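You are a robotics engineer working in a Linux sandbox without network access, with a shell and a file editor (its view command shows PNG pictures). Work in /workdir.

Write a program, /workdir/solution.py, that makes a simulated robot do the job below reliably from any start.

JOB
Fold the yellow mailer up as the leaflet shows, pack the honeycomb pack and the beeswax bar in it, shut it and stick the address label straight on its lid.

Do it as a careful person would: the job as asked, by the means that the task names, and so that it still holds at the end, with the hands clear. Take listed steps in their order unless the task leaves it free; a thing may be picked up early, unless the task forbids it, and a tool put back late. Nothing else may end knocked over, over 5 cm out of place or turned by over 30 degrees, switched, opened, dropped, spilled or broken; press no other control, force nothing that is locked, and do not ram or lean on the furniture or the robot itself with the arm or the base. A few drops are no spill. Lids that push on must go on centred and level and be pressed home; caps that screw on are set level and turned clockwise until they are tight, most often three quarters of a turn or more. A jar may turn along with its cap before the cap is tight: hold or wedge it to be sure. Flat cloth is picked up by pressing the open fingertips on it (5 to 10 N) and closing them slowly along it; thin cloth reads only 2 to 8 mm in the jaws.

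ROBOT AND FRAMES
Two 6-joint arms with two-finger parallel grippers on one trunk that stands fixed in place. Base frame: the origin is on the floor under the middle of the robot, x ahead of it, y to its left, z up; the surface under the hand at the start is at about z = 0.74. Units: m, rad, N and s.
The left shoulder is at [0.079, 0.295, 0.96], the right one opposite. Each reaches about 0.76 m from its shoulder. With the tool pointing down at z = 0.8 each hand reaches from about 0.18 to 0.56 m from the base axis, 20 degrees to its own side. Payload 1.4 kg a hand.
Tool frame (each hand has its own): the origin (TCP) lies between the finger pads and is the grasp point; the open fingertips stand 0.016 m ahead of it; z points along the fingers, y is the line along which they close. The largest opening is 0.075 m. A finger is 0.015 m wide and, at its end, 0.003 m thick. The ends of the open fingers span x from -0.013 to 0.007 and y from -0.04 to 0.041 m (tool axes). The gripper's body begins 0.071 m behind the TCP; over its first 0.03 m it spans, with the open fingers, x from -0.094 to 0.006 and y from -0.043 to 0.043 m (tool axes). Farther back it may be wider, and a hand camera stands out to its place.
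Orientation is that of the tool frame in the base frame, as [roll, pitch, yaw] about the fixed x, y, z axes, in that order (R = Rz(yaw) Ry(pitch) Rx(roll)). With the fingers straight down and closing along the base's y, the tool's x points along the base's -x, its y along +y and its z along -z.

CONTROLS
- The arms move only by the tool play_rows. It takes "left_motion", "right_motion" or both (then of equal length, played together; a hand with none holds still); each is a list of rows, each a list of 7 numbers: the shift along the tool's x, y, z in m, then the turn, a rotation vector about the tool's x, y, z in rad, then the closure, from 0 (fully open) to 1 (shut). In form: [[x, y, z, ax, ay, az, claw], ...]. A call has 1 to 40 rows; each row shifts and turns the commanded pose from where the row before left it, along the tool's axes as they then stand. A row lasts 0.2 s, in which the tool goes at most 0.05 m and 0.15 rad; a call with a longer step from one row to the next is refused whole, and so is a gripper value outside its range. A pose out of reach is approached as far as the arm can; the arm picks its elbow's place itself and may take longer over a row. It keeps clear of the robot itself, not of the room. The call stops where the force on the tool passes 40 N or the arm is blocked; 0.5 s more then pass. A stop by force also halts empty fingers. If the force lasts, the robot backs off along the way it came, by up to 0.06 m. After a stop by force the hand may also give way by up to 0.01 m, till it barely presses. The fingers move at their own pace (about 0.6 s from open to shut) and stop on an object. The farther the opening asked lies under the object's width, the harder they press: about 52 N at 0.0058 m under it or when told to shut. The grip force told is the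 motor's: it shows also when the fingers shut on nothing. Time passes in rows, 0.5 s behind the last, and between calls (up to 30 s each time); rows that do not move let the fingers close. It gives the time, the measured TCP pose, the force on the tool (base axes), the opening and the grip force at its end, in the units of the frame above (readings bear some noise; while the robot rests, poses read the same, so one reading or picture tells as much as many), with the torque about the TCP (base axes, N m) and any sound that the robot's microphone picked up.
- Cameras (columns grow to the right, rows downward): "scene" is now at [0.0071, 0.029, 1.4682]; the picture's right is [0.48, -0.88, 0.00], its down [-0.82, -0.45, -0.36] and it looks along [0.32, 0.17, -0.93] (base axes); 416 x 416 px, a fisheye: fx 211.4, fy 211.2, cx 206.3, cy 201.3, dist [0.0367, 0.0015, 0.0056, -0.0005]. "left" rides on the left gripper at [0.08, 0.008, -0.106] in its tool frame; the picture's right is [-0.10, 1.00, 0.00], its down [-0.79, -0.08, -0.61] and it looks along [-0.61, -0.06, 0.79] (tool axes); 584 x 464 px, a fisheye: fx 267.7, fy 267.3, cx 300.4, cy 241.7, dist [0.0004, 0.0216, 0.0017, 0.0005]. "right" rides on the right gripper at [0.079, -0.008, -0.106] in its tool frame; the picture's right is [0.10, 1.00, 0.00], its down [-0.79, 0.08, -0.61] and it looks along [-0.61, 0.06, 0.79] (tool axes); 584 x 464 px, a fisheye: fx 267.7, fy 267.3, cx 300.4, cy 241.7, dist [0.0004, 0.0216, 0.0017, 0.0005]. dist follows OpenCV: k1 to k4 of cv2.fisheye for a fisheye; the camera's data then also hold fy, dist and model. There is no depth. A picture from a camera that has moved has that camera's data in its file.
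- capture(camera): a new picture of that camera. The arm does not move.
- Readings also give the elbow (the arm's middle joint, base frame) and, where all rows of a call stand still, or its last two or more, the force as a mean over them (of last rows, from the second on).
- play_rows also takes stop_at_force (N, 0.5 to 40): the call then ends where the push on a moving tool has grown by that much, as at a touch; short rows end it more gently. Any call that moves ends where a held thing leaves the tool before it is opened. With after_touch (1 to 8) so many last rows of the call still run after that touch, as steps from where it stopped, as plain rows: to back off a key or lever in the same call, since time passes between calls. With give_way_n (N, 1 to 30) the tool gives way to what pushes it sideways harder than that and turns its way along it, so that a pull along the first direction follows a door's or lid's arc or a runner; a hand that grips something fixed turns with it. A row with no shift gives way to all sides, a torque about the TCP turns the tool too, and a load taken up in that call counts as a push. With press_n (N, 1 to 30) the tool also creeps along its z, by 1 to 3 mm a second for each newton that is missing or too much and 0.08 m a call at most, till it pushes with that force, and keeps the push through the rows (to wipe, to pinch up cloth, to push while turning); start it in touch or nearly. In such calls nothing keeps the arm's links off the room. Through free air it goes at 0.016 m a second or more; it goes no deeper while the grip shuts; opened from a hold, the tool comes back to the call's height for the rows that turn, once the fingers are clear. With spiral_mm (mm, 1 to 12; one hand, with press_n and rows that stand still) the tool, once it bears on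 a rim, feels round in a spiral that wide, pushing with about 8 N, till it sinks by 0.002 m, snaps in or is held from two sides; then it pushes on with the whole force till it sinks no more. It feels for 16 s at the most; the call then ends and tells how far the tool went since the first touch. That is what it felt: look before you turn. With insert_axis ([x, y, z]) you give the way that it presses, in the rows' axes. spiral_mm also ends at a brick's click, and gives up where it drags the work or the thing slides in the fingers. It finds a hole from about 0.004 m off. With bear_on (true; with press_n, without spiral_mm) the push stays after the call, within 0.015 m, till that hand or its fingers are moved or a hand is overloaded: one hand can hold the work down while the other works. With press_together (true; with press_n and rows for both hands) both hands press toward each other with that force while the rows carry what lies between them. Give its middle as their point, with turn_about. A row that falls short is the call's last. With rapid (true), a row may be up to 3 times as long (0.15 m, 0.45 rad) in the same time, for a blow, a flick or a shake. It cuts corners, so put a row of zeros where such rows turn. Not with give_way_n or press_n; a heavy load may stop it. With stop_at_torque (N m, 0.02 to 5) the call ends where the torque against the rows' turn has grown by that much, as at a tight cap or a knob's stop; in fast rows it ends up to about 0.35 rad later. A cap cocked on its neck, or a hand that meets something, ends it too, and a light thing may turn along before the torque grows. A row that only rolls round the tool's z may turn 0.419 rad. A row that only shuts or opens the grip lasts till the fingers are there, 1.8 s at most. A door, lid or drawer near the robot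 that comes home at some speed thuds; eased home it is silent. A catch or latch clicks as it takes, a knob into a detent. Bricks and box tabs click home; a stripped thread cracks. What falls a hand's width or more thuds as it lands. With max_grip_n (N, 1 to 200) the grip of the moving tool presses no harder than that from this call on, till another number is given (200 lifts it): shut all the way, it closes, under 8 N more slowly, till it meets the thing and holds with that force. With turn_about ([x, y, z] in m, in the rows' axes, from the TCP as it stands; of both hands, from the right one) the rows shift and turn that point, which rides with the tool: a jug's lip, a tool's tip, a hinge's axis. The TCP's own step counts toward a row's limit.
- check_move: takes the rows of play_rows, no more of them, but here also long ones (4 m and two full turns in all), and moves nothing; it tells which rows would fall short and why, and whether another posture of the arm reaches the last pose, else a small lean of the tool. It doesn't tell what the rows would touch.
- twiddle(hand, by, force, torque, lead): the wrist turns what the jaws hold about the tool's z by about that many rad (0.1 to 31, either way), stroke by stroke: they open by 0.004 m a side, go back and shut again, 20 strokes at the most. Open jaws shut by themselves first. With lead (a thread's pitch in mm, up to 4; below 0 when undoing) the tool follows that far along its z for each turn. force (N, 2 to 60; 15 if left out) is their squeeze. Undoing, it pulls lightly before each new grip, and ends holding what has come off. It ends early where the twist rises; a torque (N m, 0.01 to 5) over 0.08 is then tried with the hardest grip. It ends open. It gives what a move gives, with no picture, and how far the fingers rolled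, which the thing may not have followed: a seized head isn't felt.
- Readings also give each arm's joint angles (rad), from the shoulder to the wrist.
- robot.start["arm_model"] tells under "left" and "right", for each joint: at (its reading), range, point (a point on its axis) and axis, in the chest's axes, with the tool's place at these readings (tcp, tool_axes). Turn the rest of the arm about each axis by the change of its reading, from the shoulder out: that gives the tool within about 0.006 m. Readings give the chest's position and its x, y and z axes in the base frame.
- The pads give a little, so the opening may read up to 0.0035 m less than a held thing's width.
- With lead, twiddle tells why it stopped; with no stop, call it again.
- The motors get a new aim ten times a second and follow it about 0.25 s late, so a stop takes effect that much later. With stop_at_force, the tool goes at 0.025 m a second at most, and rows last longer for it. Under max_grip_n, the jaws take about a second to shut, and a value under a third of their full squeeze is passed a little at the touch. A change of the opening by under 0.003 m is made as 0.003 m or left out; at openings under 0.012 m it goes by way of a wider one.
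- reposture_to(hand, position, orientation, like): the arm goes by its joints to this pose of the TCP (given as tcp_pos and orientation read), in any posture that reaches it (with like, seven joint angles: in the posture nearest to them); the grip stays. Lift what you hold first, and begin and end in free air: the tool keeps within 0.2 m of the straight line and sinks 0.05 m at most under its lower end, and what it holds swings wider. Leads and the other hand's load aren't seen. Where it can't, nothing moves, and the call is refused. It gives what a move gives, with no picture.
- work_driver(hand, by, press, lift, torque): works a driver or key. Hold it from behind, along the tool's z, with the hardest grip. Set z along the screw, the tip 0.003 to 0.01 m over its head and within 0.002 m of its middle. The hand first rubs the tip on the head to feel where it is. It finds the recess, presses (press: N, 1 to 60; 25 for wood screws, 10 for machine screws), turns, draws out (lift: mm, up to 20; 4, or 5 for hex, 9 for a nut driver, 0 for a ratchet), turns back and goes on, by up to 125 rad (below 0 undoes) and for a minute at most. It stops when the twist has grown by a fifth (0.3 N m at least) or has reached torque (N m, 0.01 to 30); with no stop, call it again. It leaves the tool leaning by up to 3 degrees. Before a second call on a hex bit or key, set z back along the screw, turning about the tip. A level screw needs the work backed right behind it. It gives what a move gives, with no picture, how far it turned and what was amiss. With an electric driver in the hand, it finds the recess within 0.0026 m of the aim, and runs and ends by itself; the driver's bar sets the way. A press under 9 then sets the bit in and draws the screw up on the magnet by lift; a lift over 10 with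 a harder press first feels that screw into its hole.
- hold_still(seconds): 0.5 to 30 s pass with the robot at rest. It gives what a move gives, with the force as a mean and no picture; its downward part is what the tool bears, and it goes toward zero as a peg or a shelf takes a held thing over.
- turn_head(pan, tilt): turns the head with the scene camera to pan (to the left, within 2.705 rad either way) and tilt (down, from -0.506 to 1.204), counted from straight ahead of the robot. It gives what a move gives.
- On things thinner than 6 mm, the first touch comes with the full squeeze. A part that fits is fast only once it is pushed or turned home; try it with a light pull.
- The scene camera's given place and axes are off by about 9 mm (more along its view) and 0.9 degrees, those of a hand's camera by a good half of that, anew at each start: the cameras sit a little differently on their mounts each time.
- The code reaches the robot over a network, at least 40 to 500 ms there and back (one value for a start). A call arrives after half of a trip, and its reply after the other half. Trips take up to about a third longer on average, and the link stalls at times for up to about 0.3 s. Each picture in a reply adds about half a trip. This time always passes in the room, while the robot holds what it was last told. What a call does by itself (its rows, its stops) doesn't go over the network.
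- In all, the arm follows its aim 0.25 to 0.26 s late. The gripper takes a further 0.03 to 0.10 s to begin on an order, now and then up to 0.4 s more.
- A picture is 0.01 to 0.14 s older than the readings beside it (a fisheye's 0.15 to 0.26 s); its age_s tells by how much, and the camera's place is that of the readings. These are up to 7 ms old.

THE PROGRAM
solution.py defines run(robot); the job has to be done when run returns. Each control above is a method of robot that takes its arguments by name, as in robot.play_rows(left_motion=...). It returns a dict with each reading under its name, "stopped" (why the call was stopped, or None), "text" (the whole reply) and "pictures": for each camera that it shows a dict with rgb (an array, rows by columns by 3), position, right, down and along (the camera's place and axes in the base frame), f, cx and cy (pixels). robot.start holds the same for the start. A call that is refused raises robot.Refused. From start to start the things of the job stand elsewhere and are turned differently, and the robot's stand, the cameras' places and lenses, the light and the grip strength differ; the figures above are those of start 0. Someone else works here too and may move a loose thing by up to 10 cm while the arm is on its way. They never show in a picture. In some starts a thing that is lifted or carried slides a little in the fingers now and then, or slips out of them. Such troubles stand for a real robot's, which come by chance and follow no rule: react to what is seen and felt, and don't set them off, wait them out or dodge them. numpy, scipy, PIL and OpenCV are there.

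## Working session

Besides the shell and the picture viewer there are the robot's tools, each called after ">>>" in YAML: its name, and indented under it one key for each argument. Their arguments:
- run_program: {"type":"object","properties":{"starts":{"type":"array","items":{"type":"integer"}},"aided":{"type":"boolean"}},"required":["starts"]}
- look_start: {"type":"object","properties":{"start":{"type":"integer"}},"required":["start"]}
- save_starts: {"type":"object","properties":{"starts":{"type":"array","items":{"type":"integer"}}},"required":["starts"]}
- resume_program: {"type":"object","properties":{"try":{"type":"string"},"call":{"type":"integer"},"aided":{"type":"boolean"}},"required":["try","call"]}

Start 0 reads:
time: 0.0
left_tcp_pos: [0.3228, 0.2261, 0.9555]
left_orientation: [-3.134, -0.002, 3.137]
left_wrist_force: [-0.4, 0.0, -0.6]
left_torque: [0.0, 0.02, 0.04]
left_grip_width: 0.075
left_finger_force: 0.1
left_joint angles: [0.234, 0.169, 0.0, 1.738, 1.234, 1.562, 0.227]
left_elbow: [0.123, 0.2849, 1.2199]
right_tcp_pos: [0.2718, -0.0274, 0.9561]
right_orientation: [3.133, 0.002, -3.136]
right_wrist_force: [0.5, -0.5, -1.3]
right_torque: [0.02, -0.01, -0.07]
right_grip_width: 0.075
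right_finger_force: 0.1
right_joint angles: [0.815, 0.389, 0.0, 1.452, 1.293, 1.566, 0.812]
right_elbow: [0.1432, -0.2119, 1.204]
chest position: [0.0002, 0.0001, 0.9602]
chest axes: [[1.0, 0.0004, 0.0], [-0.0004, 1.0, 0.0], [0.0, 0.0, 1.0]]
head pan, tilt: [0.499, 1.201]
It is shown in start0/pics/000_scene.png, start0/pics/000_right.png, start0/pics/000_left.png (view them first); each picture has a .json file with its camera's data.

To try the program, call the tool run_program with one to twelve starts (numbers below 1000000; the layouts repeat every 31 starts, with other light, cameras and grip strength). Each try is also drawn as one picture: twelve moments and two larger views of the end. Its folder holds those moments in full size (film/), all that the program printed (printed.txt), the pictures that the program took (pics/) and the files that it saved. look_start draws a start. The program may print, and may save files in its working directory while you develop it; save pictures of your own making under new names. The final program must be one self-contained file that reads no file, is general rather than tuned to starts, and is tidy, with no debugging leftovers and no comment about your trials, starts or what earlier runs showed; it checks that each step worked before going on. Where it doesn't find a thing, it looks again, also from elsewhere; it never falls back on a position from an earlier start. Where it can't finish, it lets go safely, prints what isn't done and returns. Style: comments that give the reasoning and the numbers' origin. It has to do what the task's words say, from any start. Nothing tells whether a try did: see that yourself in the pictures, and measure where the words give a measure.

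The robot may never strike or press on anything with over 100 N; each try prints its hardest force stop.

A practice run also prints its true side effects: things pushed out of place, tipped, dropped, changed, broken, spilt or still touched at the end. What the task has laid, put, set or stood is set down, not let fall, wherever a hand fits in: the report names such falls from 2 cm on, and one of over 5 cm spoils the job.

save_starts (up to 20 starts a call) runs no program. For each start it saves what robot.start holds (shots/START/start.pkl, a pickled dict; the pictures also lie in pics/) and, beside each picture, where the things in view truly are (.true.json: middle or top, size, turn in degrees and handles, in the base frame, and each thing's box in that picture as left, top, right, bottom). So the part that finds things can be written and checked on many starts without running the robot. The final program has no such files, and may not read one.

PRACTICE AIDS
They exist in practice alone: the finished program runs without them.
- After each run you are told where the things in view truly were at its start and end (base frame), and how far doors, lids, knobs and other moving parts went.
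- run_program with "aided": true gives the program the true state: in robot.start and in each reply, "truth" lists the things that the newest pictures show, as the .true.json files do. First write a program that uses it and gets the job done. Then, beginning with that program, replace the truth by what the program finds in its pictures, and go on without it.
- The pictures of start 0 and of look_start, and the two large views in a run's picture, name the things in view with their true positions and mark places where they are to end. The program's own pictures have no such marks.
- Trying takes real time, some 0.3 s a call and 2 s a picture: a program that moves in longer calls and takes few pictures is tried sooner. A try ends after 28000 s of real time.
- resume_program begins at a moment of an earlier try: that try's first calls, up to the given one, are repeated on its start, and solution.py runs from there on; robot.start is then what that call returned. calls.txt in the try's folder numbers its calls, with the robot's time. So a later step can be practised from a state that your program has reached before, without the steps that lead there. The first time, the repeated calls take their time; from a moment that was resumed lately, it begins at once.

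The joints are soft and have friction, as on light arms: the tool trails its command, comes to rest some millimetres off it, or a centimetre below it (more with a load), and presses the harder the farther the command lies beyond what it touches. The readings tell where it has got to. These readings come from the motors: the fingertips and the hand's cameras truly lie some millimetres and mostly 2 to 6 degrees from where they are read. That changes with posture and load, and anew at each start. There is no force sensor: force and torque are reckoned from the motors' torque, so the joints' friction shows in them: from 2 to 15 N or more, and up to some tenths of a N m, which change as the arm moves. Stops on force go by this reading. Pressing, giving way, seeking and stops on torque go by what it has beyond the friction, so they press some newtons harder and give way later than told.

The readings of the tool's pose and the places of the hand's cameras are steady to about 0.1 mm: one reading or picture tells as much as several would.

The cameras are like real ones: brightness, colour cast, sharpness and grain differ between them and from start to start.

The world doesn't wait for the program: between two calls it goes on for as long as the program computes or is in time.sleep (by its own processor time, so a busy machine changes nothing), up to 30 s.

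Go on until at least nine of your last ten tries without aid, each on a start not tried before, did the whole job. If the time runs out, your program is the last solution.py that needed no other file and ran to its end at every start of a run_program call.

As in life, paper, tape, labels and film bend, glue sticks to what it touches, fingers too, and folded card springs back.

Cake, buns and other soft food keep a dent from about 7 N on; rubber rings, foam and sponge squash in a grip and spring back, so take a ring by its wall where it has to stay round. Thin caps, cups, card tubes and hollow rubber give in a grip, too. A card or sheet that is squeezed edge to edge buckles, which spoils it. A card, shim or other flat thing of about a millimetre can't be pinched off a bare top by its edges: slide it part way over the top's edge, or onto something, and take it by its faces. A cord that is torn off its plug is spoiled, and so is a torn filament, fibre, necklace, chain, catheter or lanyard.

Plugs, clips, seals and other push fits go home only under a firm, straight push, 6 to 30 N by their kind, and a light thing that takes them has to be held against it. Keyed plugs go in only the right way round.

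```bash
cd /workdir; ls -laR . | head -50; cat start0/pics/*.json; nproc; free -g; python3 -c "import sys, cv2, numpy, scipy; print(sys.version, cv2.__version__, numpy.__version__, scipy.__version__)"
```

```text
.:
total 16
drwxr-xr-x  4 agent agent 4096 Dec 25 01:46 .
drwxr-xr-x 22 root  root  4096 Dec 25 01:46 ..
drwxr-xr-x  2 agent agent 4096 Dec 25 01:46 pics
drwxr-xr-x  3 agent agent 4096 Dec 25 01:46 start0

./pics:
total 8
drwxr-xr-x 2 agent agent 4096 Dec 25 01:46 .
drwxr-xr-x 4 agent agent 4096 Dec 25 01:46 ..

./start0:
total 12
drwxr-xr-x 3 agent agent 4096 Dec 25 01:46 .
drwxr-xr-x 4 agent agent 4096 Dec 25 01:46 ..
drwxr-xr-x 2 agent agent 4096 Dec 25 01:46 pics

./start0/pics:
total 1136
drwxr-xr-x 2 agent agent   4096 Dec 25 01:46 .
drwxr-xr-x 3 agent agent   4096 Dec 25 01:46 ..
-rw-r--r-- 1 agent agent    274 Jan  1  1970 000_left.json
-rw-r--r-- 1 agent agent 431169 Jan  1  1970 000_left.png
-rw-r--r-- 1 agent agent    271 Jan  1  1970 000_right.json
-rw-r--r-- 1 agent agent 419260 Jan  1  1970 000_right.png
-rw-r--r-- 1 agent agent    270 Jan  1  1970 000_scene.json
-rw-r--r-- 1 agent agent 285202 Jan  1  1970 000_scene.png
{"position": [0.2433, 0.2346, 1.0625], "right": [0.1043, 0.9945, -0.0083], "down": [0.7866, -0.0774, 0.6126], "along": [0.6086, -0.0704, -0.7903], "f": 267.7, "cx": 300.4, "cy": 241.7, "fy": 267.3, "dist": [0.0004, 0.0216, 0.0017, 0.0005], "model": "fisheye", "age_s": 0.24}{"position": [0.192, -0.0371, 1.0626], "right": [-0.1003, 0.995, 0.007], "down": [0.7853, 0.0749, 0.6145], "along": [0.6109, 0.0671, -0.7889], "f": 267.7, "cx": 300.4, "cy": 241.7, "fy": 267.3, "dist": [0.0004, 0.0216, 0.0017, 0.0005], "model": "fisheye", "age_s": 0.165}{"position": [0.0071, 0.029, 1.4682], "right": [0.4792, -0.8777, 0.0], "down": [-0.818, -0.4467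, -0.3624], "along": [0.318, 0.1737, -0.932], "f": 211.4, "cx": 206.3, "cy": 201.3, "fy": 211.2, "dist": [0.0367, 0.0015, 0.0056, -0.0005], "model": "fisheye", "age_s": 0.226}2
               total        used        free      shared  buff/cache   available
Mem:               3           0           3           0           0           3
Swap:              0           0           0
3.13.15 (main, Aug  5 2026, 12:25:43) [GCC 15.3.0] 4.12.0 2.3.5 1.16.1
```

View /workdir/start0/pics/000_scene.png

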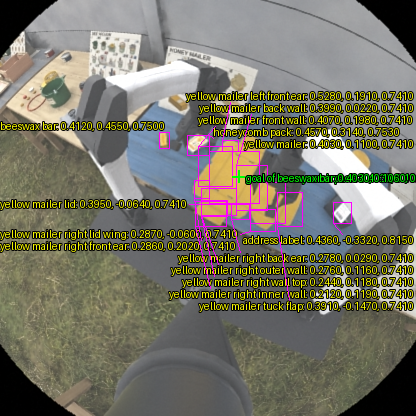

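View /workdir/start0/pics/000_right.png

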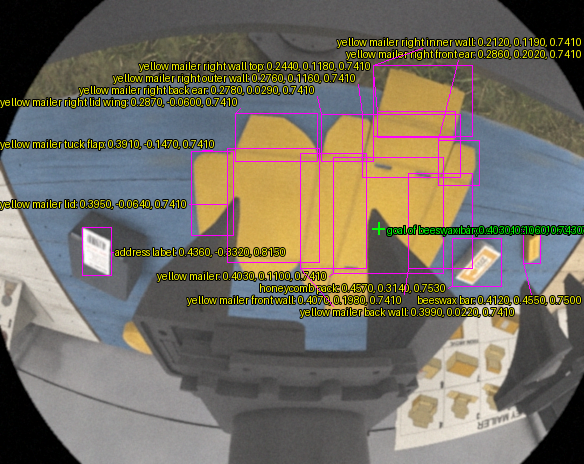

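View /workdir/start0/pics/000_left.png

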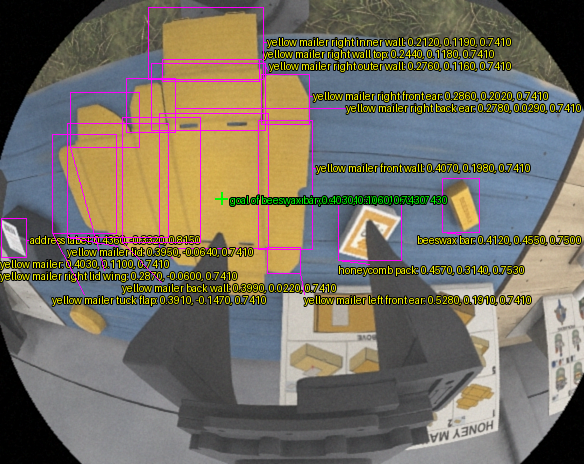

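>>> save_starts:
  starts: [0,1,2,3,4,5,6,7,8,9,10,11,12,13,14,15,16,17,18,19]

```text
shots/0: start.pkl, pics/000_scene.true.json, pics/000_right.true.json, pics/000_left.true.json
shots/1: start.pkl, pics/000_scene.true.json, pics/000_right.true.json, pics/000_left.true.json
shots/2: start.pkl, pics/000_scene.true.json, pics/000_right.true.json, pics/000_left.true.json
shots/3: start.pkl, pics/000_scene.true.json, pics/000_right.true.json, pics/000_left.true.json
shots/4: start.pkl, pics/000_scene.true.json, pics/000_right.true.json, pics/000_left.true.json
shots/5: start.pkl, pics/000_scene.true.json, pics/000_right.true.json, pics/000_left.true.json
shots/6: start.pkl, pics/000_scene.true.json, pics/000_right.true.json, pics/000_left.true.json
shots/7: start.pkl, pics/000_scene.true.json, pics/000_right.true.json, pics/000_left.true.json
shots/8: start.pkl, pics/000_scene.true.json, pics/000_right.true.json, pics/000_left.true.json
shots/9: start.pkl, pics/000_scene.true.json, pics/000_right.true.json, pics/000_left.true.json
shots/10: start.pkl, pics/000_scene.true.json, pics/000_right.true.json, pics/000_left.true.json
shots/11: start.pkl, pics/000_scene.true.json, pics/000_right.true.json, pics/000_left.true.json
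shots/12: start.pkl, pics/000_scene.true.json, pics/000_right.true.json, pics/000_left.true.json
shots/13: start.pkl, pics/000_scene.true.json, pics/000_right.true.json, pics/000_left.true.json
shots/14: start.pkl, pics/000_scene.true.json, pics/000_right.true.json, pics/000_left.true.json
shots/15: start.pkl, pics/000_scene.true.json, pics/000_right.true.json, pics/000_left.true.json
shots/16: start.pkl, pics/000_scene.true.json, pics/000_right.true.json, pics/000_left.true.json
shots/17: start.pkl, pics/000_scene.true.json, pics/000_right.true.json, pics/000_left.true.json
shots/18: start.pkl, pics/000_scene.true.json, pics/000_right.true.json, pics/000_left.true.json
shots/19: start.pkl, pics/000_scene.true.json, pics/000_right.true.json, pics/000_left.true.json
```

>>> look_start:
  start: 1

```text
time: 0.0
left_tcp_pos: [0.321, 0.2316, 0.9557]
left_orientation: [3.138, 0.004, 3.136]
left_wrist_force: [-0.1, 0.5, 0.3]
left_torque: [0.0, 0.02, -0.03]
left_grip_width: 0.075
left_finger_force: 0.1
left_joint angles: [0.223, 0.155, 0.0, 1.754, 1.229, 1.574, 0.218]
left_elbow: [0.119, 0.287, 1.2209]
right_tcp_pos: [0.3195, -0.0968, 0.956]
right_orientation: [3.135, 0.002, -3.137]
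right_wrist_force: [-0.5, 0.0, -0.5]
right_torque: [-0.01, -0.01, 0.03]
right_grip_width: 0.075
right_finger_force: 0.0
right_joint angles: [0.588, 0.356, 0.0, 1.497, 1.283, 1.566, 0.583]
right_elbow: [0.153, -0.238, 1.2071]
chest position: [0.0001, 0.0002, 0.96]
chest axes: [[1.0, 0.0, 0.0], [0.0, 1.0, 0.0], [0.0, 0.0, 1.0]]
head pan, tilt: [0.229, 1.04]
pictures: runs/002_start1/pics/000_scene.png, runs/002_start1/pics/000_right.png, runs/002_start1/pics/000_left.png
```

```bash
cd /workdir; cat shots/0/pics/000_scene.true.json; echo; cat shots/0/pics/000_left.true.json | head -c 1500; echo; ls shots/0/pics; python3 -c "
import pickle
d=pickle.load(open('shots/0/start.pkl','rb'))
for k,v in d.items():
    if k=='pictures':
        for c,p in v.items(): print(c,{a:(b if a!='rgb' else b.shape) for a,b in p.items()})
    else: print(k,v)
"
```

```text
{"time_s": 0.0, "things": [{"name": "yellow mailer", "centre": [0.403, 0.11, 0.741], "size": [0.196, 0.118, 0.003], "yaw": 177.0, "tilt": 0, "foot_top_z": [0.74, 0.743], "box": [209, 151, 259, 203]}, {"name": "honeycomb pack", "centre": [0.457, 0.314, 0.753], "size": [0.084, 0.057, 0.027], "yaw": 162.0, "tilt": 0, "foot_top_z": [0.74, 0.767], "box": [187, 135, 209, 155]}, {"name": "yellow mailer inside", "top": [0.403, 0.106, 0.743], "size": [0.152, 0.091], "yaw": 177.0}, {"name": "beeswax bar", "centre": [0.412, 0.455, 0.75], "size": [0.075, 0.032, 0.02], "yaw": 39.0, "tilt": 0, "foot_top_z": [0.74, 0.76], "box": [159, 132, 169, 148]}, {"name": "address label", "centre": [0.436, -0.332, 0.815], "size": [0.05, 0.08, 0.0], "yaw": -115.0, "tilt": 0, "foot_top_z": [0.815, 0.816], "box": [333, 202, 351, 223]}, {"name": "yellow mailer right lid wing", "centre": [0.287, -0.06, 0.741], "handles": [[0.267, -0.072, 0.741]], "moves":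 "turns", "axis": [0.05, 1.0, 0.0], "pivot": [0.308, -0.058, 0.741], "now": 0.0, "shut_open": [90.0, 0.0], "box": [250, 209, 275, 231]}, {"name": "yellow mailer right front ear", "centre": [0.286, 0.202, 0.741], "handles": [[0.265, 0.199, 0.741]], "moves": "turns", "axis": [0.05, 1.0, 0.0], "pivot": [0.313, 0.203, 0.741], "now": -0.0, "shut_open": [90.0, 0.0], "box": [194, 180, 209, 198]}, {"name": "yellow mailer right back ear", "centre": [0.278, 0.029, 0.741], "handles": [[0.258, 0.034, 0.741]], "moves": "turns", "axis": [0.05, 1.0, 0.0], "pivot": [0.304, 0.026, 0.741], "now": 0.0, "shut_open": [90.0, 0.0], "box": [231, 203, 249, 219]}, {"name": "yellow mailer front wall", "centre": [0.407, 0.198, 0.741], "moves": "turns", "axis": [1.0, -0.05, 0.0], "pivot": [0.406, 0.169, 0.741], "now": 0.0, "shut_open": [90.0, 0.0], "box": [198, 146, 232, 186]}, {"name": "yellow mailer right outer wall", "centre": [0.276, 0.116, 0.741], "moves": "turns", "axis": [0.05, 1.0, 0.0], "pivot": [0.305, 0.115, 0.741], "now": -0.0, "shut_open": [90.0, 0.0], "box": [201, 188, 236, 215]}, {"name": "yellow mailer lid", "centre": [0.395, -0.064, 0.741], "moves": "turns", "axis": [-1.0, 0.05, 0.0], "pivot": [0.398, -0.007, 0.741], "now": -0.0, "shut_open": [90.0, 0.0], "box": [250, 182, 285, 223]}, {"name": "yellow mailer right wall top", "centre": [0.244, 0.118, 0.741], "moves": "turns", "axis": [0.05, 1.0, 0.0], "pivot": [0.247, 0.117, 0.741], "now": -0.0, "shut_open": [90.0, 0.0], "box": [201, 200, 227, 216]}, {"name": "yellow mailer back wall", "centre": [0.399, 0.022, 0.741], "moves": "turns", "axis": [-1.0, 0.05, 0.0], "pivot": [0.4, 0.051, 0.741], "now": -0.0, "shut_open": [90.0, 0.0], "box": [236, 165, 267, 210]}, {"name": "yellow mailer right inner wall", "centre": [0.212, 0.119, 0.741],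 "handles": [[0.191, 0.12, 0.741]], "moves": "turns", "axis": [0.05, 1.0, 0.0], "pivot": [0.24, 0.118, 0.741], "now": -0.0, "shut_open": [90.0, 0.0], "box": [195, 201, 226, 226]}, {"name": "yellow mailer tuck flap", "centre": [0.391, -0.147, 0.741], "handles": [[0.39, -0.164, 0.741]], "moves": "turns", "axis": [-1.0, 0.05, 0.0], "pivot": [0.392, -0.121, 0.741], "now": -0.0, "shut_open": [90.0, 0.0], "box": [277, 192, 302, 226]}, {"name": "yellow mailer left front ear", "centre": [0.528, 0.191, 0.741], "handles": [[0.549, 0.186, 0.741]], "moves": "turns", "axis": [-0.05, -1.0, 0.0], "pivot": [0.502, 0.194, 0.741], "now": -0.0, "shut_open": [90.0, 0.0], "box": [222, 140, 238, 151]}]}
{"time_s": 0.0, "things": [{"name": "yellow mailer", "centre": [0.403, 0.11, 0.741], "size": [0.196, 0.118, 0.003], "yaw": 177.0, "tilt": 0, "foot_top_z": [0.74, 0.743], "box": [159, 113, 268, 248]}, {"name": "honeycomb pack", "centre": [0.457, 0.314, 0.753], "size": [0.084, 0.057, 0.027], "yaw": 162.0, "tilt": 0, "foot_top_z": [0.74, 0.767], "box": [338, 197, 401, 260]}, {"name": "yellow mailer inside", "top": [0.403, 0.106, 0.743], "size": [0.152, 0.091], "yaw": 177.0}, {"name": "beeswax bar", "centre": [0.412, 0.455, 0.75], "size": [0.075, 0.032, 0.02], "yaw": 39.0, "tilt": 0, "foot_top_z": [0.74, 0.76], "box": [442, 178, 479, 232]}, {"name": "address label", "centre": [0.436, -0.332, 0.815], "size": [0.05, 0.08, 0.0], "yaw": -115.0, "tilt": 0, "foot_top_z": [0.815, 0.816], "box": [1, 218, 26, 257]}, {"name": "yellow mailer right lid wing", "centre": [0.287, -0.06, 0.741], "handles": [[0.267, -0.072, 0.741]], "moves": "turns", "axis": [0.05, 1.0, 0.0], "pivot": [0.308, -0.058, 0.741], "now": 0.0, "shut_open": [90.0, 0.0], "box": [70, 92, 139, 147]}, {"name": "yellow mailer right front ear",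 "centre": [0.286, 0.202, 0.741], "handles": [[0.265, 0.199, 0.741]], "moves": "turns", "axis": [0.05, 1.0, 0.0], "pivot": [0.313, 0.203, 0.741], "now": -0.0, "shut_open": [90.0, 0.0], "box": [261, 74, 309, 124]}, {"name": "yellow mailer right back ear", "centre": [0.278, 0.029, 0.741], "handles": [[0.258, 0.034, 0.741]], "moves": "turns", "axis": [0.05, 1.0, 0.0], "pivot": [0.304, 0.026
000_left.json
000_left.png
000_left.true.json
000_right.json
000_right.png
000_right.true.json
000_scene.json
000_scene.png
000_scene.true.json
stopped None
text time: 0.0
left_tcp_pos: [0.3228, 0.2261, 0.9555]
left_orientation: [-3.134, -0.002, 3.137]
left_wrist_force: [-0.4, 0.0, -0.6]
left_torque: [0.0, 0.02, 0.04]
left_grip_width: 0.075
left_finger_force: 0.1
left_joint angles: [0.234, 0.169, 0.0, 1.738, 1.234, 1.562, 0.227]
left_elbow: [0.123, 0.2849, 1.2199]
right_tcp_pos: [0.2718, -0.0274, 0.9561]
right_orientation: [3.133, 0.002, -3.136]
right_wrist_force: [0.5, -0.5, -1.3]
right_torque: [0.02, -0.01, -0.07]
right_grip_width: 0.075
right_finger_force: 0.1
right_joint angles: [0.815, 0.389, 0.0, 1.452, 1.293, 1.566, 0.812]
right_elbow: [0.1432, -0.2119, 1.204]
chest position: [0.0002, 0.0001, 0.9602]
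chest axes: [[1.0, 0.0004, 0.0], [-0.0004, 1.0, 0.0], [0.0, 0.0, 1.0]]
head pan, tilt: [0.499, 1.201]
time 0.0
left_tcp_pos [0.3228, 0.2261, 0.9555]
left_orientation [-3.134, -0.002, 3.137]
left_wrist_force [-0.4, 0.0, -0.6]
left_torque [0.0, 0.02, 0.04]
left_grip_width 0.075
left_finger_force 0.1
left_joint angles [0.234, 0.169, 0.0, 1.738, 1.234, 1.562, 0.227]
left_elbow [0.123, 0.2849, 1.2199]
right_tcp_pos [0.2718, -0.0274, 0.9561]
right_orientation [3.133, 0.002, -3.136]
right_wrist_force [0.5, -0.5, -1.3]
right_torque [0.02, -0.01, -0.07]
right_grip_width 0.075
right_finger_force 0.1
right_joint angles [0.815, 0.389, 0.0, 1.452, 1.293, 1.566, 0.812]
right_elbow [0.1432, -0.2119, 1.204]
chest position [0.0002, 0.0001, 0.9602]
chest axes [[1.0, 0.0004, 0.0], [-0.0004, 1.0, 0.0], [0.0, 0.0, 1.0]]
head pan, tilt [0.499, 1.201]
scene {'position': array([0.0071, 0.029 , 1.4682]), 'right': array([ 0.4792, -0.8777,  0.    ]), 'down': array([-0.818 , -0.4467, -0.3624]), 'along': array([ 0.318 ,  0.1737, -0.932 ]), 'f': 211.4, 'cx': 206.3, 'cy': 201.3, 'fy': 211.2, 'dist': array([ 0.0367,  0.0015,  0.0056, -0.0005]), 'model': 'fisheye', 'age_s': 0.226, 'rgb': (416, 416, 3)}
right {'position': array([ 0.192 , -0.0371,  1.0626]), 'right': array([-0.1003,  0.995 ,  0.007 ]), 'down': array([0.7853, 0.0749, 0.6145]), 'along': array([ 0.6109,  0.0671, -0.7889]), 'f': 267.7, 'cx': 300.4, 'cy': 241.7, 'fy': 267.3, 'dist': array([0.0004, 0.0216, 0.0017, 0.0005]), 'model': 'fisheye', 'age_s': 0.165, 'rgb': (464, 584, 3)}
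left {'position': array([0.2433, 0.2346, 1.0625]), 'right': array([ 0.1043,  0.9945, -0.0083]), 'down': array([ 0.7866, -0.0774,  0.6126]), 'along': array([ 0.6086, -0.0704, -0.7903]), 'f': 267.7, 'cx': 300.4, 'cy': 241.7, 'fy': 267.3, 'dist': array([0.0004, 0.0216, 0.0017, 0.0005]), 'model': 'fisheye', 'age_s': 0.24, 'rgb': (464, 584, 3)}
arm_model {'left': {'at': [0.23335, 0.1693, 0.0, 1.73835, 1.23325, 1.56294, 0.22742], 'range': [[-2.58309, 3.01942], [-1.53589, 2.05949], [0.0, 0.0], [0.03491, 3.05433], [-1.53589, 1.53589], [0.03491, 3.10669], [-2.05949, 2.05949]], 'point': [[0.06, 0.3, -0.0409], [0.0795, 0.2954, 0.0], [0.0795, 0.2954, 0.0], [0.1227, 0.2851, 0.2602], [0.367, 0.227, 0.2359], [0.4055, 0.2179, 0.1619], [0.367, 0.2268, 0.1266]], 'axis': [[0.0, 0.0, -1.0], [0.2312, 0.9729, 0.0], [0.0, 0.0, 0.0], [0.2312, 0.9729, 0.0], [0.2312, 0.9729, 0.0], [0.9729, -0.2312, 0.0007], [0.0012, 0.0078, 1.0]], 'slides': [False, False, False, False, False, False, False], 'tcp': [0.3228, 0.226, -0.0044], 'tool_axes': [[-1.0, 0.0059, 0.0011], [0.0059, 1.0, -0.0078], [-0.0012, -0.0078, -1.0]]}, 'right': {'at': [0.81542, 0.38991, 0.0, 1.45176, 1.29364, 1.56591, 0.8114], 'range': [[-2.58309, 3.01942], [-1.53589, 2.05949], [0.0, 0.0], [0.03491, 3.05433], [-1.53589, 1.53589], [0.03491, 3.10669], [-2.05949, 2.05949]], 'point': [[0.06, -0.3, -0.0409], [0.0737, -0.2854, 0.0], [0.0737, -0.2854, 0.0], [0.1425, -0.2124, 0.2442], [0.3153, -0.0288, 0.2365], [0.3428, 0.0003, 0.1627], [0.3157, -0.0282, 0.1272]], 'axis': [[0.0, 0.0, 1.0], [-0.728, 0.6856, 0.0], [0.0, 0.0, 0.0], [-0.728, 0.6856, 0.0], [-0.728, 0.6856, 0.0], [-0.6856, -0.728, -0.0063], [0.0008, 0.0079, -1.0]], 'slides': [False, False, False, False, False, False, False], 'tcp': [0.2718, -0.0274, -0.0039], 'tool_axes': [[-1.0, -0.0041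, -0.0009], [-0.0041, 1.0, 0.0079], [0.0008, 0.0079, -1.0]]}}
```

>>> save_starts:
  starts: [20,21,22,23,24,25,26,27,28,29,30]

```text
shots/20: start.pkl, pics/000_scene.true.json, pics/000_right.true.json, pics/000_left.true.json
shots/21: start.pkl, pics/000_scene.true.json, pics/000_right.true.json, pics/000_left.true.json
shots/22: start.pkl, pics/000_scene.true.json, pics/000_right.true.json, pics/000_left.true.json
shots/23: start.pkl, pics/000_scene.true.json, pics/000_right.true.json, pics/000_left.true.json
shots/24: start.pkl, pics/000_scene.true.json, pics/000_right.true.json, pics/000_left.true.json
shots/25: start.pkl, pics/000_scene.true.json, pics/000_right.true.json, pics/000_left.true.json
shots/26: start.pkl, pics/000_scene.true.json, pics/000_right.true.json, pics/000_left.true.json
shots/27: start.pkl, pics/000_scene.true.json, pics/000_right.true.json, pics/000_left.true.json
shots/28: start.pkl, pics/000_scene.true.json, pics/000_right.true.json, pics/000_left.true.json
shots/29: start.pkl, pics/000_scene.true.json, pics/000_right.true.json, pics/000_left.true.json
shots/30: start.pkl, pics/000_scene.true.json, pics/000_right.true.json, pics/000_left.true.json
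```

```bash
cd /workdir; cat > tab.py <<'E'
import json,pickle,numpy as np
for s in range(31):
    T={}
    for c in ['scene','left','right']:
        for t in json.load(open(f'shots/{s}/pics/000_{c}.true.json'))['things']: T[t['name']]=t
    d=pickle.load(open(f'shots/{s}/start.pkl','rb'))
    o=[]
    for n in ['yellow mailer','honeycomb pack','beeswax bar','address label']:
        t=T.get(n)
        o.append(f"{t['centre']} {t['size']} {t['yaw']}" if t else 'none')
    print(s,' | '.join(o), T.get('yellow mailer inside',{}).get('size'))
    print('    ', [n for n in T if 'mailer' not in n and n not in ['honeycomb pack','beeswax bar','address label']], d['left_tcp_pos'], d['right_tcp_pos'], d['head pan, tilt'])
E
python3 tab.py
python3 -c "
from PIL import Image
ims=[Image.open(f'shots/{s}/pics/000_scene.png') for s in range(12)]
W=Image.new('RGB',(416*4,416*3))
for i,m in enumerate(ims): W.paste(m,(i%4*416,i//4*416))
W.save('m_scene.png')
"
```

```text
0 [0.403, 0.11, 0.741] [0.196, 0.118, 0.003] 177.0 | [0.457, 0.314, 0.753] [0.084, 0.057, 0.027] 162.0 | [0.412, 0.455, 0.75] [0.075, 0.032, 0.02] 39.0 | [0.436, -0.332, 0.815] [0.05, 0.08, 0.0] -115.0 [0.152, 0.091]
     [] [0.3228, 0.2261, 0.9555] [0.2718, -0.0274, 0.9561] [0.499, 1.201]
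1 [0.43, -0.004, 0.741] [0.196, 0.118, 0.003] -122.0 | [0.416, 0.325, 0.753] [0.084, 0.057, 0.027] 175.0 | [0.222, 0.326, 0.75] [0.075, 0.032, 0.02] 5.0 | [0.377, -0.308, 0.815] [0.05, 0.08, 0.0] -109.0 [0.152, 0.091]
     ['label feeder'] [0.321, 0.2316, 0.9557] [0.3195, -0.0968, 0.956] [0.229, 1.04]
2 [0.474, 0.051, 0.741] [0.196, 0.118, 0.003] 158.0 | [0.474, 0.35, 0.753] [0.084, 0.057, 0.027] -31.0 | [0.666, 0.22, 0.75] [0.075, 0.032, 0.02] -119.0 | [0.629, -0.254, 0.815] [0.05, 0.08, 0.0] -87.0 [0.152, 0.091]
     [] [0.2968, 0.1519, 1.025] [0.2652, -0.0621, 1.0082] [0.293, 0.693]
3 [0.495, 0.037, 0.741] [0.196, 0.118, 0.003] -47.0 | [0.453, 0.489, 0.753] [0.084, 0.057, 0.027] 28.0 | [0.498, 0.331, 0.75] [0.075, 0.032, 0.02] -99.0 | [0.438, -0.233, 0.815] [0.05, 0.08, 0.0] -81.0 [0.152, 0.091]
     ['label feeder'] [0.3417, 0.2598, 0.9557] [0.2922, -0.4095, 0.9541] [0.332, 1.031]
4 [0.395, -0.03, 0.741] [0.196, 0.118, 0.003] -84.0 | [0.286, 0.279, 0.753] [0.084, 0.057, 0.027] -176.0 | [0.433, 0.297, 0.75] [0.075, 0.032, 0.02] 156.0 | [0.427, -0.411, 0.815] [0.05, 0.08, 0.0] -71.0 [0.152, 0.091]
     [] [0.3098, 0.1258, 0.9869] [0.2991, -0.1497, 0.9811] [-0.576, 0.988]
5 [0.462, 0.065, 0.741] [0.196, 0.118, 0.003] 159.0 | [0.324, 0.332, 0.753] [0.084, 0.057, 0.027] 130.0 | [0.475, 0.266, 0.75] [0.075, 0.032, 0.02] 71.0 | [0.432, -0.396, 0.815] [0.05, 0.08, 0.0] -102.0 [0.152, 0.091]
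     [] [0.2339, 0.4894, 0.998] [0.3209, -0.0932, 0.9561] [0.367, 1.054]
6 [0.455, 0.0, 0.741] [0.196, 0.118, 0.003] 50.0 | [0.476, 0.297, 0.753] [0.084, 0.057, 0.027] 178.0 | [0.348, 0.326, 0.75] [0.075, 0.032, 0.02] -1.0 | [0.408, -0.382, 0.815] [0.05, 0.08, 0.0] -119.0 [0.152, 0.091]
     [] [0.3321, 0.2171, 0.9555] [0.2634, -0.0709, 0.9771] [-0.11, 1.201]
7 [0.447, 0.04, 0.741] [0.196, 0.118, 0.003] -18.0 | [0.546, 0.441, 0.753] [0.084, 0.057, 0.027] 32.0 | [0.297, 0.312, 0.75] [0.075, 0.032, 0.02] -65.0 | [0.345, -0.26, 0.815] [0.05, 0.08, 0.0] -75.0 [0.152, 0.091]
     ['label feeder'] [0.3333, 0.2127, 0.9886] [0.2691, -0.0527, 0.9808] [0.058, 0.77]
8 [0.393, 0.112, 0.741] [0.196, 0.118, 0.003] 117.0 | [0.553, 0.401, 0.753] [0.084, 0.057, 0.027] 6.0 | [0.4, 0.381, 0.75] [0.075, 0.032, 0.02] -61.0 | [0.326, -0.194, 0.815] [0.05, 0.08, 0.0] -73.0 [0.152, 0.091]
     ['label feeder'] [0.3064, 0.3451, 1.0118] [0.2719, -0.0341, 0.9558] [0.606, 1.066]
9 [0.401, -0.023, 0.741] [0.196, 0.118, 0.003] -131.0 | [0.389, 0.322, 0.753] [0.084, 0.057, 0.027] -110.0 | [0.54, 0.26, 0.75] [0.075, 0.032, 0.02] -31.0 | [0.46, -0.429, 0.815] [0.05, 0.08, 0.0] -55.0 [0.152, 0.091]
     [] [0.3117, 0.1214, 0.9556] [0.3091, -0.123, 0.9563] [-0.457, 0.86]
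10 [0.377, 0.179, 0.741] [0.196, 0.118, 0.003] -81.0 | [0.388, 0.483, 0.753] [0.084, 0.057, 0.027] -52.0 | [0.497, 0.451, 0.75] [0.075, 0.032, 0.02] 52.0 | [0.386, -0.244, 0.815] [0.05, 0.08, 0.0] -74.0 [0.152, 0.091]
     ['label feeder'] [0.196, 0.6216, 0.9566] [0.2716, 0.0285, 0.9564] [0.271, 0.888]
11 [0.444, -0.156, 0.741] [0.196, 0.118, 0.003] -121.0 | [0.57, 0.262, 0.753] [0.084, 0.057, 0.027] 104.0 | [0.428, 0.095, 0.75] [0.075, 0.032, 0.02] 24.0 | [0.473, -0.472, 0.815] [0.05, 0.08, 0.0] -70.0 [0.152, 0.091]
     ['label feeder'] [0.289, 0.4173, 1.0005] [0.3733, -0.2445, 0.956] [0.14, 0.805]
12 [0.355, 0.136, 0.741] [0.196, 0.118, 0.003] -58.0 | [0.311, 0.542, 0.753] [0.084, 0.057, 0.027] -85.0 | [0.411, 0.404, 0.75] [0.075, 0.032, 0.02] -101.0 | [0.348, -0.255, 0.815] [0.05, 0.08, 0.0] -64.0 [0.152, 0.091]
     [] [0.2688, 0.2909, 0.9549] [0.2732, 0.0065, 0.9559] [0.445, 0.899]
13 [0.365, 0.019, 0.741] [0.196, 0.118, 0.003] -85.0 | [0.504, 0.275, 0.753] [0.084, 0.057, 0.027] 177.0 | [0.482, 0.368, 0.75] [0.075, 0.032, 0.02] 90.0 | [0.419, -0.298, 0.815] [0.05, 0.08, 0.0] -80.0 [0.152, 0.091]
     [] [0.3131, 0.241, 0.9875] [0.3248, -0.0808, 0.9557] [-0.154, 0.77]
14 [0.536, 0.094, 0.741] [0.196, 0.118, 0.003] 147.0 | [0.408, 0.365, 0.753] [0.084, 0.057, 0.027] -75.0 | [0.517, 0.377, 0.75] [0.075, 0.032, 0.02] 18.0 | [0.581, -0.204, 0.815] [0.05, 0.08, 0.0] -89.0 [0.152, 0.091]
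     [] [0.2617, 0.5855, 0.957] [0.2687, -0.0482, 0.9559] [-0.061, 1.114]
15 [0.45, 0.047, 0.741] [0.196, 0.118, 0.003] -153.0 | [0.371, 0.278, 0.753] [0.084, 0.057, 0.027] -71.0 | [0.486, 0.274, 0.75] [0.075, 0.032, 0.02] -111.0 | [0.343, -0.415, 0.815] [0.05, 0.08, 0.0] -104.0 [0.152, 0.091]
     [] [0.3595, 0.1627, 0.9558] [0.3247, -0.0764, 0.956] [-0.346, 0.888]
16 [0.417, 0.108, 0.741] [0.196, 0.118, 0.003] -92.0 | [0.348, 0.468, 0.753] [0.084, 0.057, 0.027] -18.0 | [0.59, 0.345, 0.75] [0.075, 0.032, 0.02] -79.0 | [0.539, -0.226, 0.815] [0.05, 0.08, 0.0] -103.0 [0.152, 0.091]
     [] [0.2939, 0.2652, 0.9555] [0.2715, -0.0389, 0.9559] [0.445, 0.848]
17 [0.388, -0.061, 0.741] [0.196, 0.118, 0.003] -41.0 | [0.314, 0.279, 0.753] [0.084, 0.057, 0.027] -92.0 | [0.346, 0.413, 0.75] [0.075, 0.032, 0.02] 11.0 | [0.496, -0.329, 0.815] [0.05, 0.08, 0.0] -62.0 [0.152, 0.091]
     [] [0.3077, 0.128, 0.9556] [0.3216, -0.0899, 0.9562] [0.073, 0.974]
18 [0.406, 0.16, 0.741] [0.196, 0.118, 0.003] 176.0 | [0.414, 0.564, 0.753] [0.084, 0.057, 0.027] 133.0 | [0.581, 0.432, 0.75] [0.075, 0.032, 0.02] -21.0 | [0.368, -0.269, 0.815] [0.05, 0.08, 0.0] -56.0 [0.152, 0.091]
     [] [0.1735, 0.5359, 1.0228] [0.2722, 0.025, 0.9762] [-0.077, 1.025]
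19 [0.447, -0.003, 0.741] [0.196, 0.118, 0.003] -122.0 | [0.397, 0.328, 0.753] [0.084, 0.057, 0.027] -115.0 | [0.617, 0.235, 0.75] [0.075, 0.032, 0.02] 161.0 | [0.382, -0.352, 0.815] [0.05, 0.08, 0.0] -81.0 [0.152, 0.091]
     [] [0.2882, 0.1714, 1.0088] [0.2609, -0.0837, 1.0136] [0.241, 1.201]
20 [0.507, 0.085, 0.741] [0.196, 0.118, 0.003] 99.0 | [0.49, 0.371, 0.753] [0.084, 0.057, 0.027] -87.0 | [0.36, 0.342, 0.75] [0.075, 0.032, 0.02] -29.0 | [0.471, -0.224, 0.815] [0.05, 0.08, 0.0] -101.0 [0.152, 0.091]
     [] [0.3305, 0.2599, 0.9557] [0.2702, -0.0468, 1.0049] [0.614, 0.897]
21 [0.435, -0.075, 0.741] [0.196, 0.118, 0.003] -101.0 | [0.483, 0.292, 0.753] [0.084, 0.057, 0.027] -90.0 | [0.278, 0.114, 0.75] [0.075, 0.032, 0.02] -138.0 | [0.519, -0.328, 0.815] [0.05, 0.08, 0.0] -96.0 [0.152, 0.091]
     [] [0.318, 0.1008, 0.9807] [0.347, -0.1889, 0.9557] [-0.202, 0.983]
22 [0.352, 0.092, 0.741] [0.196, 0.118, 0.003] -83.0 | [0.294, 0.4, 0.753] [0.084, 0.057, 0.027] -153.0 | [0.447, 0.405, 0.75] [0.075, 0.032, 0.02] 180.0 | [0.337, -0.225, 0.815] [0.05, 0.08, 0.0] -120.0 [0.152, 0.091]
     [] [0.3287, 0.3268, 0.9556] [0.2736, 0.0036, 0.9562] [0.375, 1.201]
23 [0.359, -0.012, 0.741] [0.196, 0.118, 0.003] -89.0 | [0.346, 0.441, 0.753] [0.084, 0.057, 0.027] -119.0 | [0.333, 0.31, 0.75] [0.075, 0.032, 0.02] 158.0 | [0.385, -0.329, 0.815] [0.05, 0.08, 0.0] -125.0 [0.152, 0.091]
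     [] [0.3147, 0.2376, 1.0283] [0.3212, -0.0922, 0.9561] [0.129, 1.201]
24 [0.442, 0.078, 0.741] [0.196, 0.118, 0.003] -147.0 | [0.434, 0.303, 0.753] [0.084, 0.057, 0.027] -24.0 | [0.332, 0.305, 0.75] [0.075, 0.032, 0.02] -105.0 | [0.518, -0.302, 0.815] [0.05, 0.08, 0.0] -61.0 [0.152, 0.091]
     [] [0.3156, 0.2395, 0.9555] [0.3238, -0.0831, 0.9557] [0.141, 1.03]
25 [0.448, 0.128, 0.741] [0.196, 0.118, 0.003] 95.0 | [0.441, 0.42, 0.753] [0.084, 0.057, 0.027] -107.0 | [0.585, 0.376, 0.75] [0.075, 0.032, 0.02] 16.0 | [0.482, -0.247, 0.815] [0.05, 0.08, 0.0] -115.0 [0.152, 0.091]
     [] [0.244, 0.5964, 0.9569] [0.2741, -0.0182, 0.9559] [0.325, 0.988]
26 [0.36, 0.024, 0.741] [0.196, 0.118, 0.003] -74.0 | [0.358, 0.409, 0.753] [0.084, 0.057, 0.027] 36.0 | [0.3, 0.302, 0.75] [0.075, 0.032, 0.02] 164.0 | [0.316, -0.281, 0.815] [0.05, 0.08, 0.0] -102.0 [0.152, 0.091]
     ['label feeder'] [0.283, 0.1799, 1.0015] [0.3245, -0.0815, 0.9556] [-0.028, 1.201]
27 [0.382, 0.02, 0.741] [0.196, 0.118, 0.003] 35.0 | [0.395, 0.488, 0.753] [0.084, 0.057, 0.027] 27.0 | [0.509, 0.477, 0.75] [0.075, 0.032, 0.02] 52.0 | [0.313, -0.221, 0.815] [0.05, 0.08, 0.0] -92.0 [0.152, 0.091]
     [] [0.3086, 0.2472, 0.987] [0.2726, -0.0293, 0.9556] [0.609, 1.201]
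28 [0.356, 0.121, 0.741] [0.196, 0.118, 0.003] -151.0 | [0.351, 0.306, 0.753] [0.084, 0.057, 0.027] 11.0 | [0.464, 0.442, 0.75] [0.075, 0.032, 0.02] 25.0 | [0.511, -0.285, 0.815] [0.05, 0.08, 0.0] -106.0 [0.152, 0.091]
     [] [0.2774, 0.2834, 0.9553] [0.2712, -0.0291, 0.9559] [0.517, 0.981]
29 [0.415, -0.013, 0.741] [0.196, 0.118, 0.003] -30.0 | [0.41, 0.282, 0.753] [0.084, 0.057, 0.027] 74.0 | [0.528, 0.354, 0.75] [0.075, 0.032, 0.02] 74.0 | [0.535, -0.334, 0.815] [0.05, 0.08, 0.0] -63.0 [0.152, 0.091]
     [] [0.3544, 0.1742, 0.9559] [0.2639, -0.0698, 1.0086] [-0.134, 0.752]
30 [0.51, -0.099, 0.741] [0.196, 0.118, 0.003] 74.0 | [0.412, 0.231, 0.753] [0.084, 0.057, 0.027] -180.0 | [0.576, 0.227, 0.75] [0.075, 0.032, 0.02] 54.0 | [0.464, -0.398, 0.815] [0.05, 0.08, 0.0] -104.0 [0.152, 0.091]
     [] [0.3248, 0.0764, 0.9562] [0.3342, -0.211, 0.9558] [-0.597, 1.201]
```

View /workdir/m_scene.png

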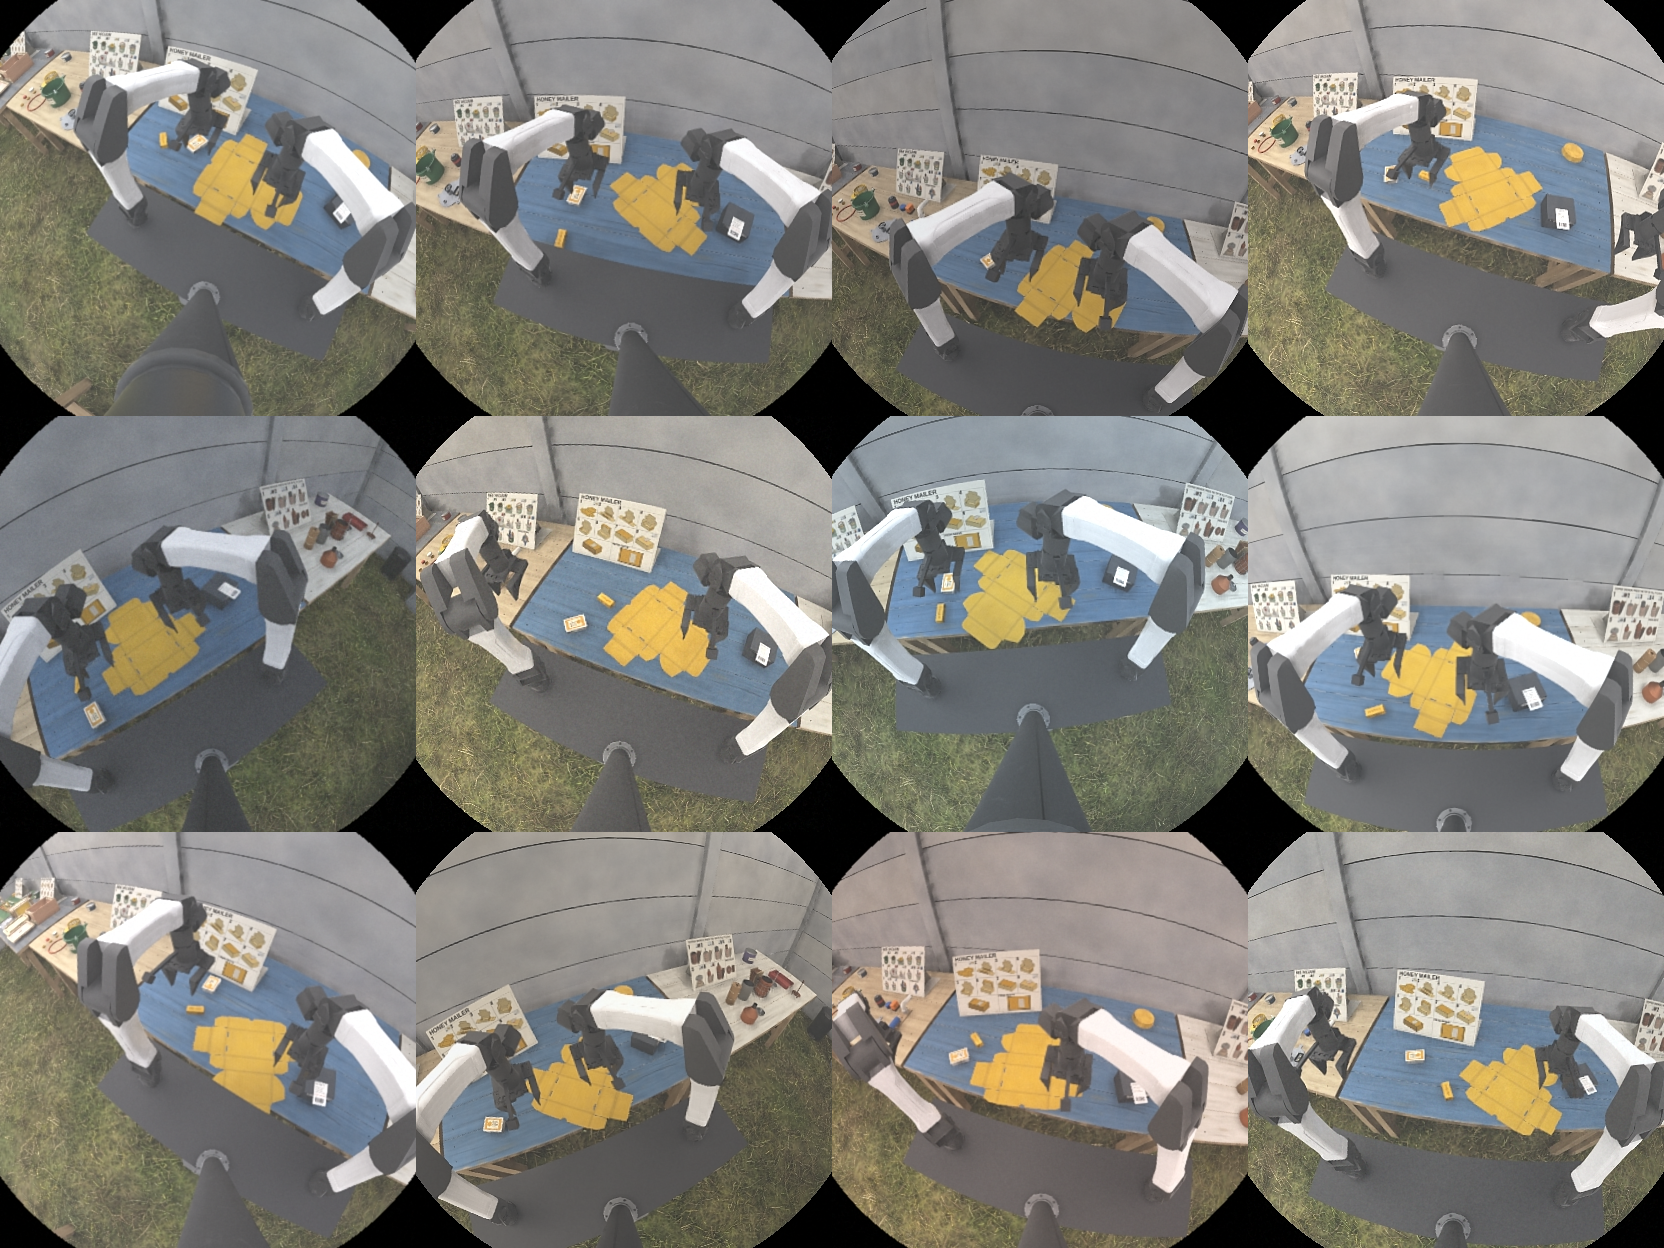

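```bash
mkdir -p /workdir/dev; cd /workdir; cat > dev/util.py <<'E'
import json,pickle,numpy as np,cv2
from PIL import Image
def load(path):
    j=json.load(open(path.replace('.png','.json')))
    p={k:(np.array(v) if isinstance(v,list) else v) for k,v in j.items()}
    p['rgb']=np.array(Image.open(path).convert('RGB'))
    return p
def project(p,P):
    P=np.asarray(P,float)
    d=P-p['position']
    x=d@p['right'];y=d@p['down'];z=d@p['along']
    r=np.hypot(x,y);th=np.arctan2(r,z);k=p['dist'];t2=th*th
    td=th*(1+t2*(k[0]+t2*(k[1]+t2*(k[2]+t2*k[3]))))
    s=td/np.maximum(r,1e-9)
    return np.stack([p['cx']+p['f']*x*s,p['cy']+p['fy']*y*s],-1)
def ray(p,uv):
    uv=np.asarray(uv,float)
    x=(uv[...,0]-p['cx'])/p['f'];y=(uv[...,1]-p['cy'])/p['fy']
    td=np.hypot(x,y);th=td.copy();k=p['dist']
    for _ in range(10):
        t2=th*th
        th=td/(1+t2*(k[0]+t2*(k[1]+t2*(k[2]+t2*k[3]))))
    s=np.sin(th)/np.maximum(td,1e-9)
    return (x*s)[...,None]*p['right']+(y*s)[...,None]*p['down']+np.cos(th)[...,None]*p['along']
def hit(p,uv,z):
    r=ray(p,uv);t=(z-p['position'][2])/r[...,2]
    return p['position']+r*t[...,None]
def rect(p,o,ex,ey,w,h,res):
    u,v=np.meshgrid((np.arange(w)-w/2)*res,(np.arange(h)-h/2)*res)
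    P=np.array(o)+u[...,None]*np.array(ex)+v[...,None]*np.array(ey)
    m=project(p,P).astype(np.float32)
    return cv2.remap(p['rgb'],m[...,0],m[...,1],cv2.INTER_CUBIC)
def truth(s):
    T={}
    for c in ['scene','left','right']:
        for t in json.load(open(f'/workdir/shots/{s}/pics/000_{c}.true.json'))['things']: T[t['name']]=t
    return T
def start(s): return pickle.load(open(f'/workdir/shots/{s}/start.pkl','rb'))
def sheet(ims,cols,path,scale=1):
    ims=[np.array(Image.open(m).convert('RGB')) if isinstance(m,str) else m for m in ims]
    if scale!=1: ims=[cv2.resize(m,None,fx=scale,fy=scale,interpolation=cv2.INTER_AREA if scale<1 else cv2.INTER_CUBIC) for m in ims]
    h=max(m.shape[0] for m in ims);w=max(m.shape[1] for m in ims)
    W=np.zeros((h*((len(ims)+cols-1)//cols),w*cols,3),np.uint8)
    for i,m in enumerate(ims): W[i//cols*h:i//cols*h+m.shape[0],i%cols*w:i%cols*w+m.shape[1]]=m
    Image.fromarray(W).save(path)
E
cd dev; python3 -c "
from util import *
for s,uv in [(5,[(158,145),(243,165)]),(11,[(148,193),(230,215)]),(10,[(123,182),(209,183)])]:
    p=start(s)['pictures']['scene']
    print(hit(p,np.array(uv),0.74))
ims=[]
for s in [5,11,10,14,25,18]:
    p=start(s)['pictures']['scene']
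    ims.append(rect(p,[0.5,0,0.74],[0,-1,0],[-1,0,0],800,450,0.002))
sheet(ims,2,'/workdir/v.png')
"
```

```text
[[0.62630562 0.51335489 0.74      ]
 [0.64920743 0.08818366 0.74      ]]
[[ 0.78338263  0.42878361  0.74      ]
 [ 0.69256745 -0.00901183  0.74      ]]
[[0.63193762 0.63956668 0.74      ]
 [0.73896835 0.20419155 0.74      ]]
```

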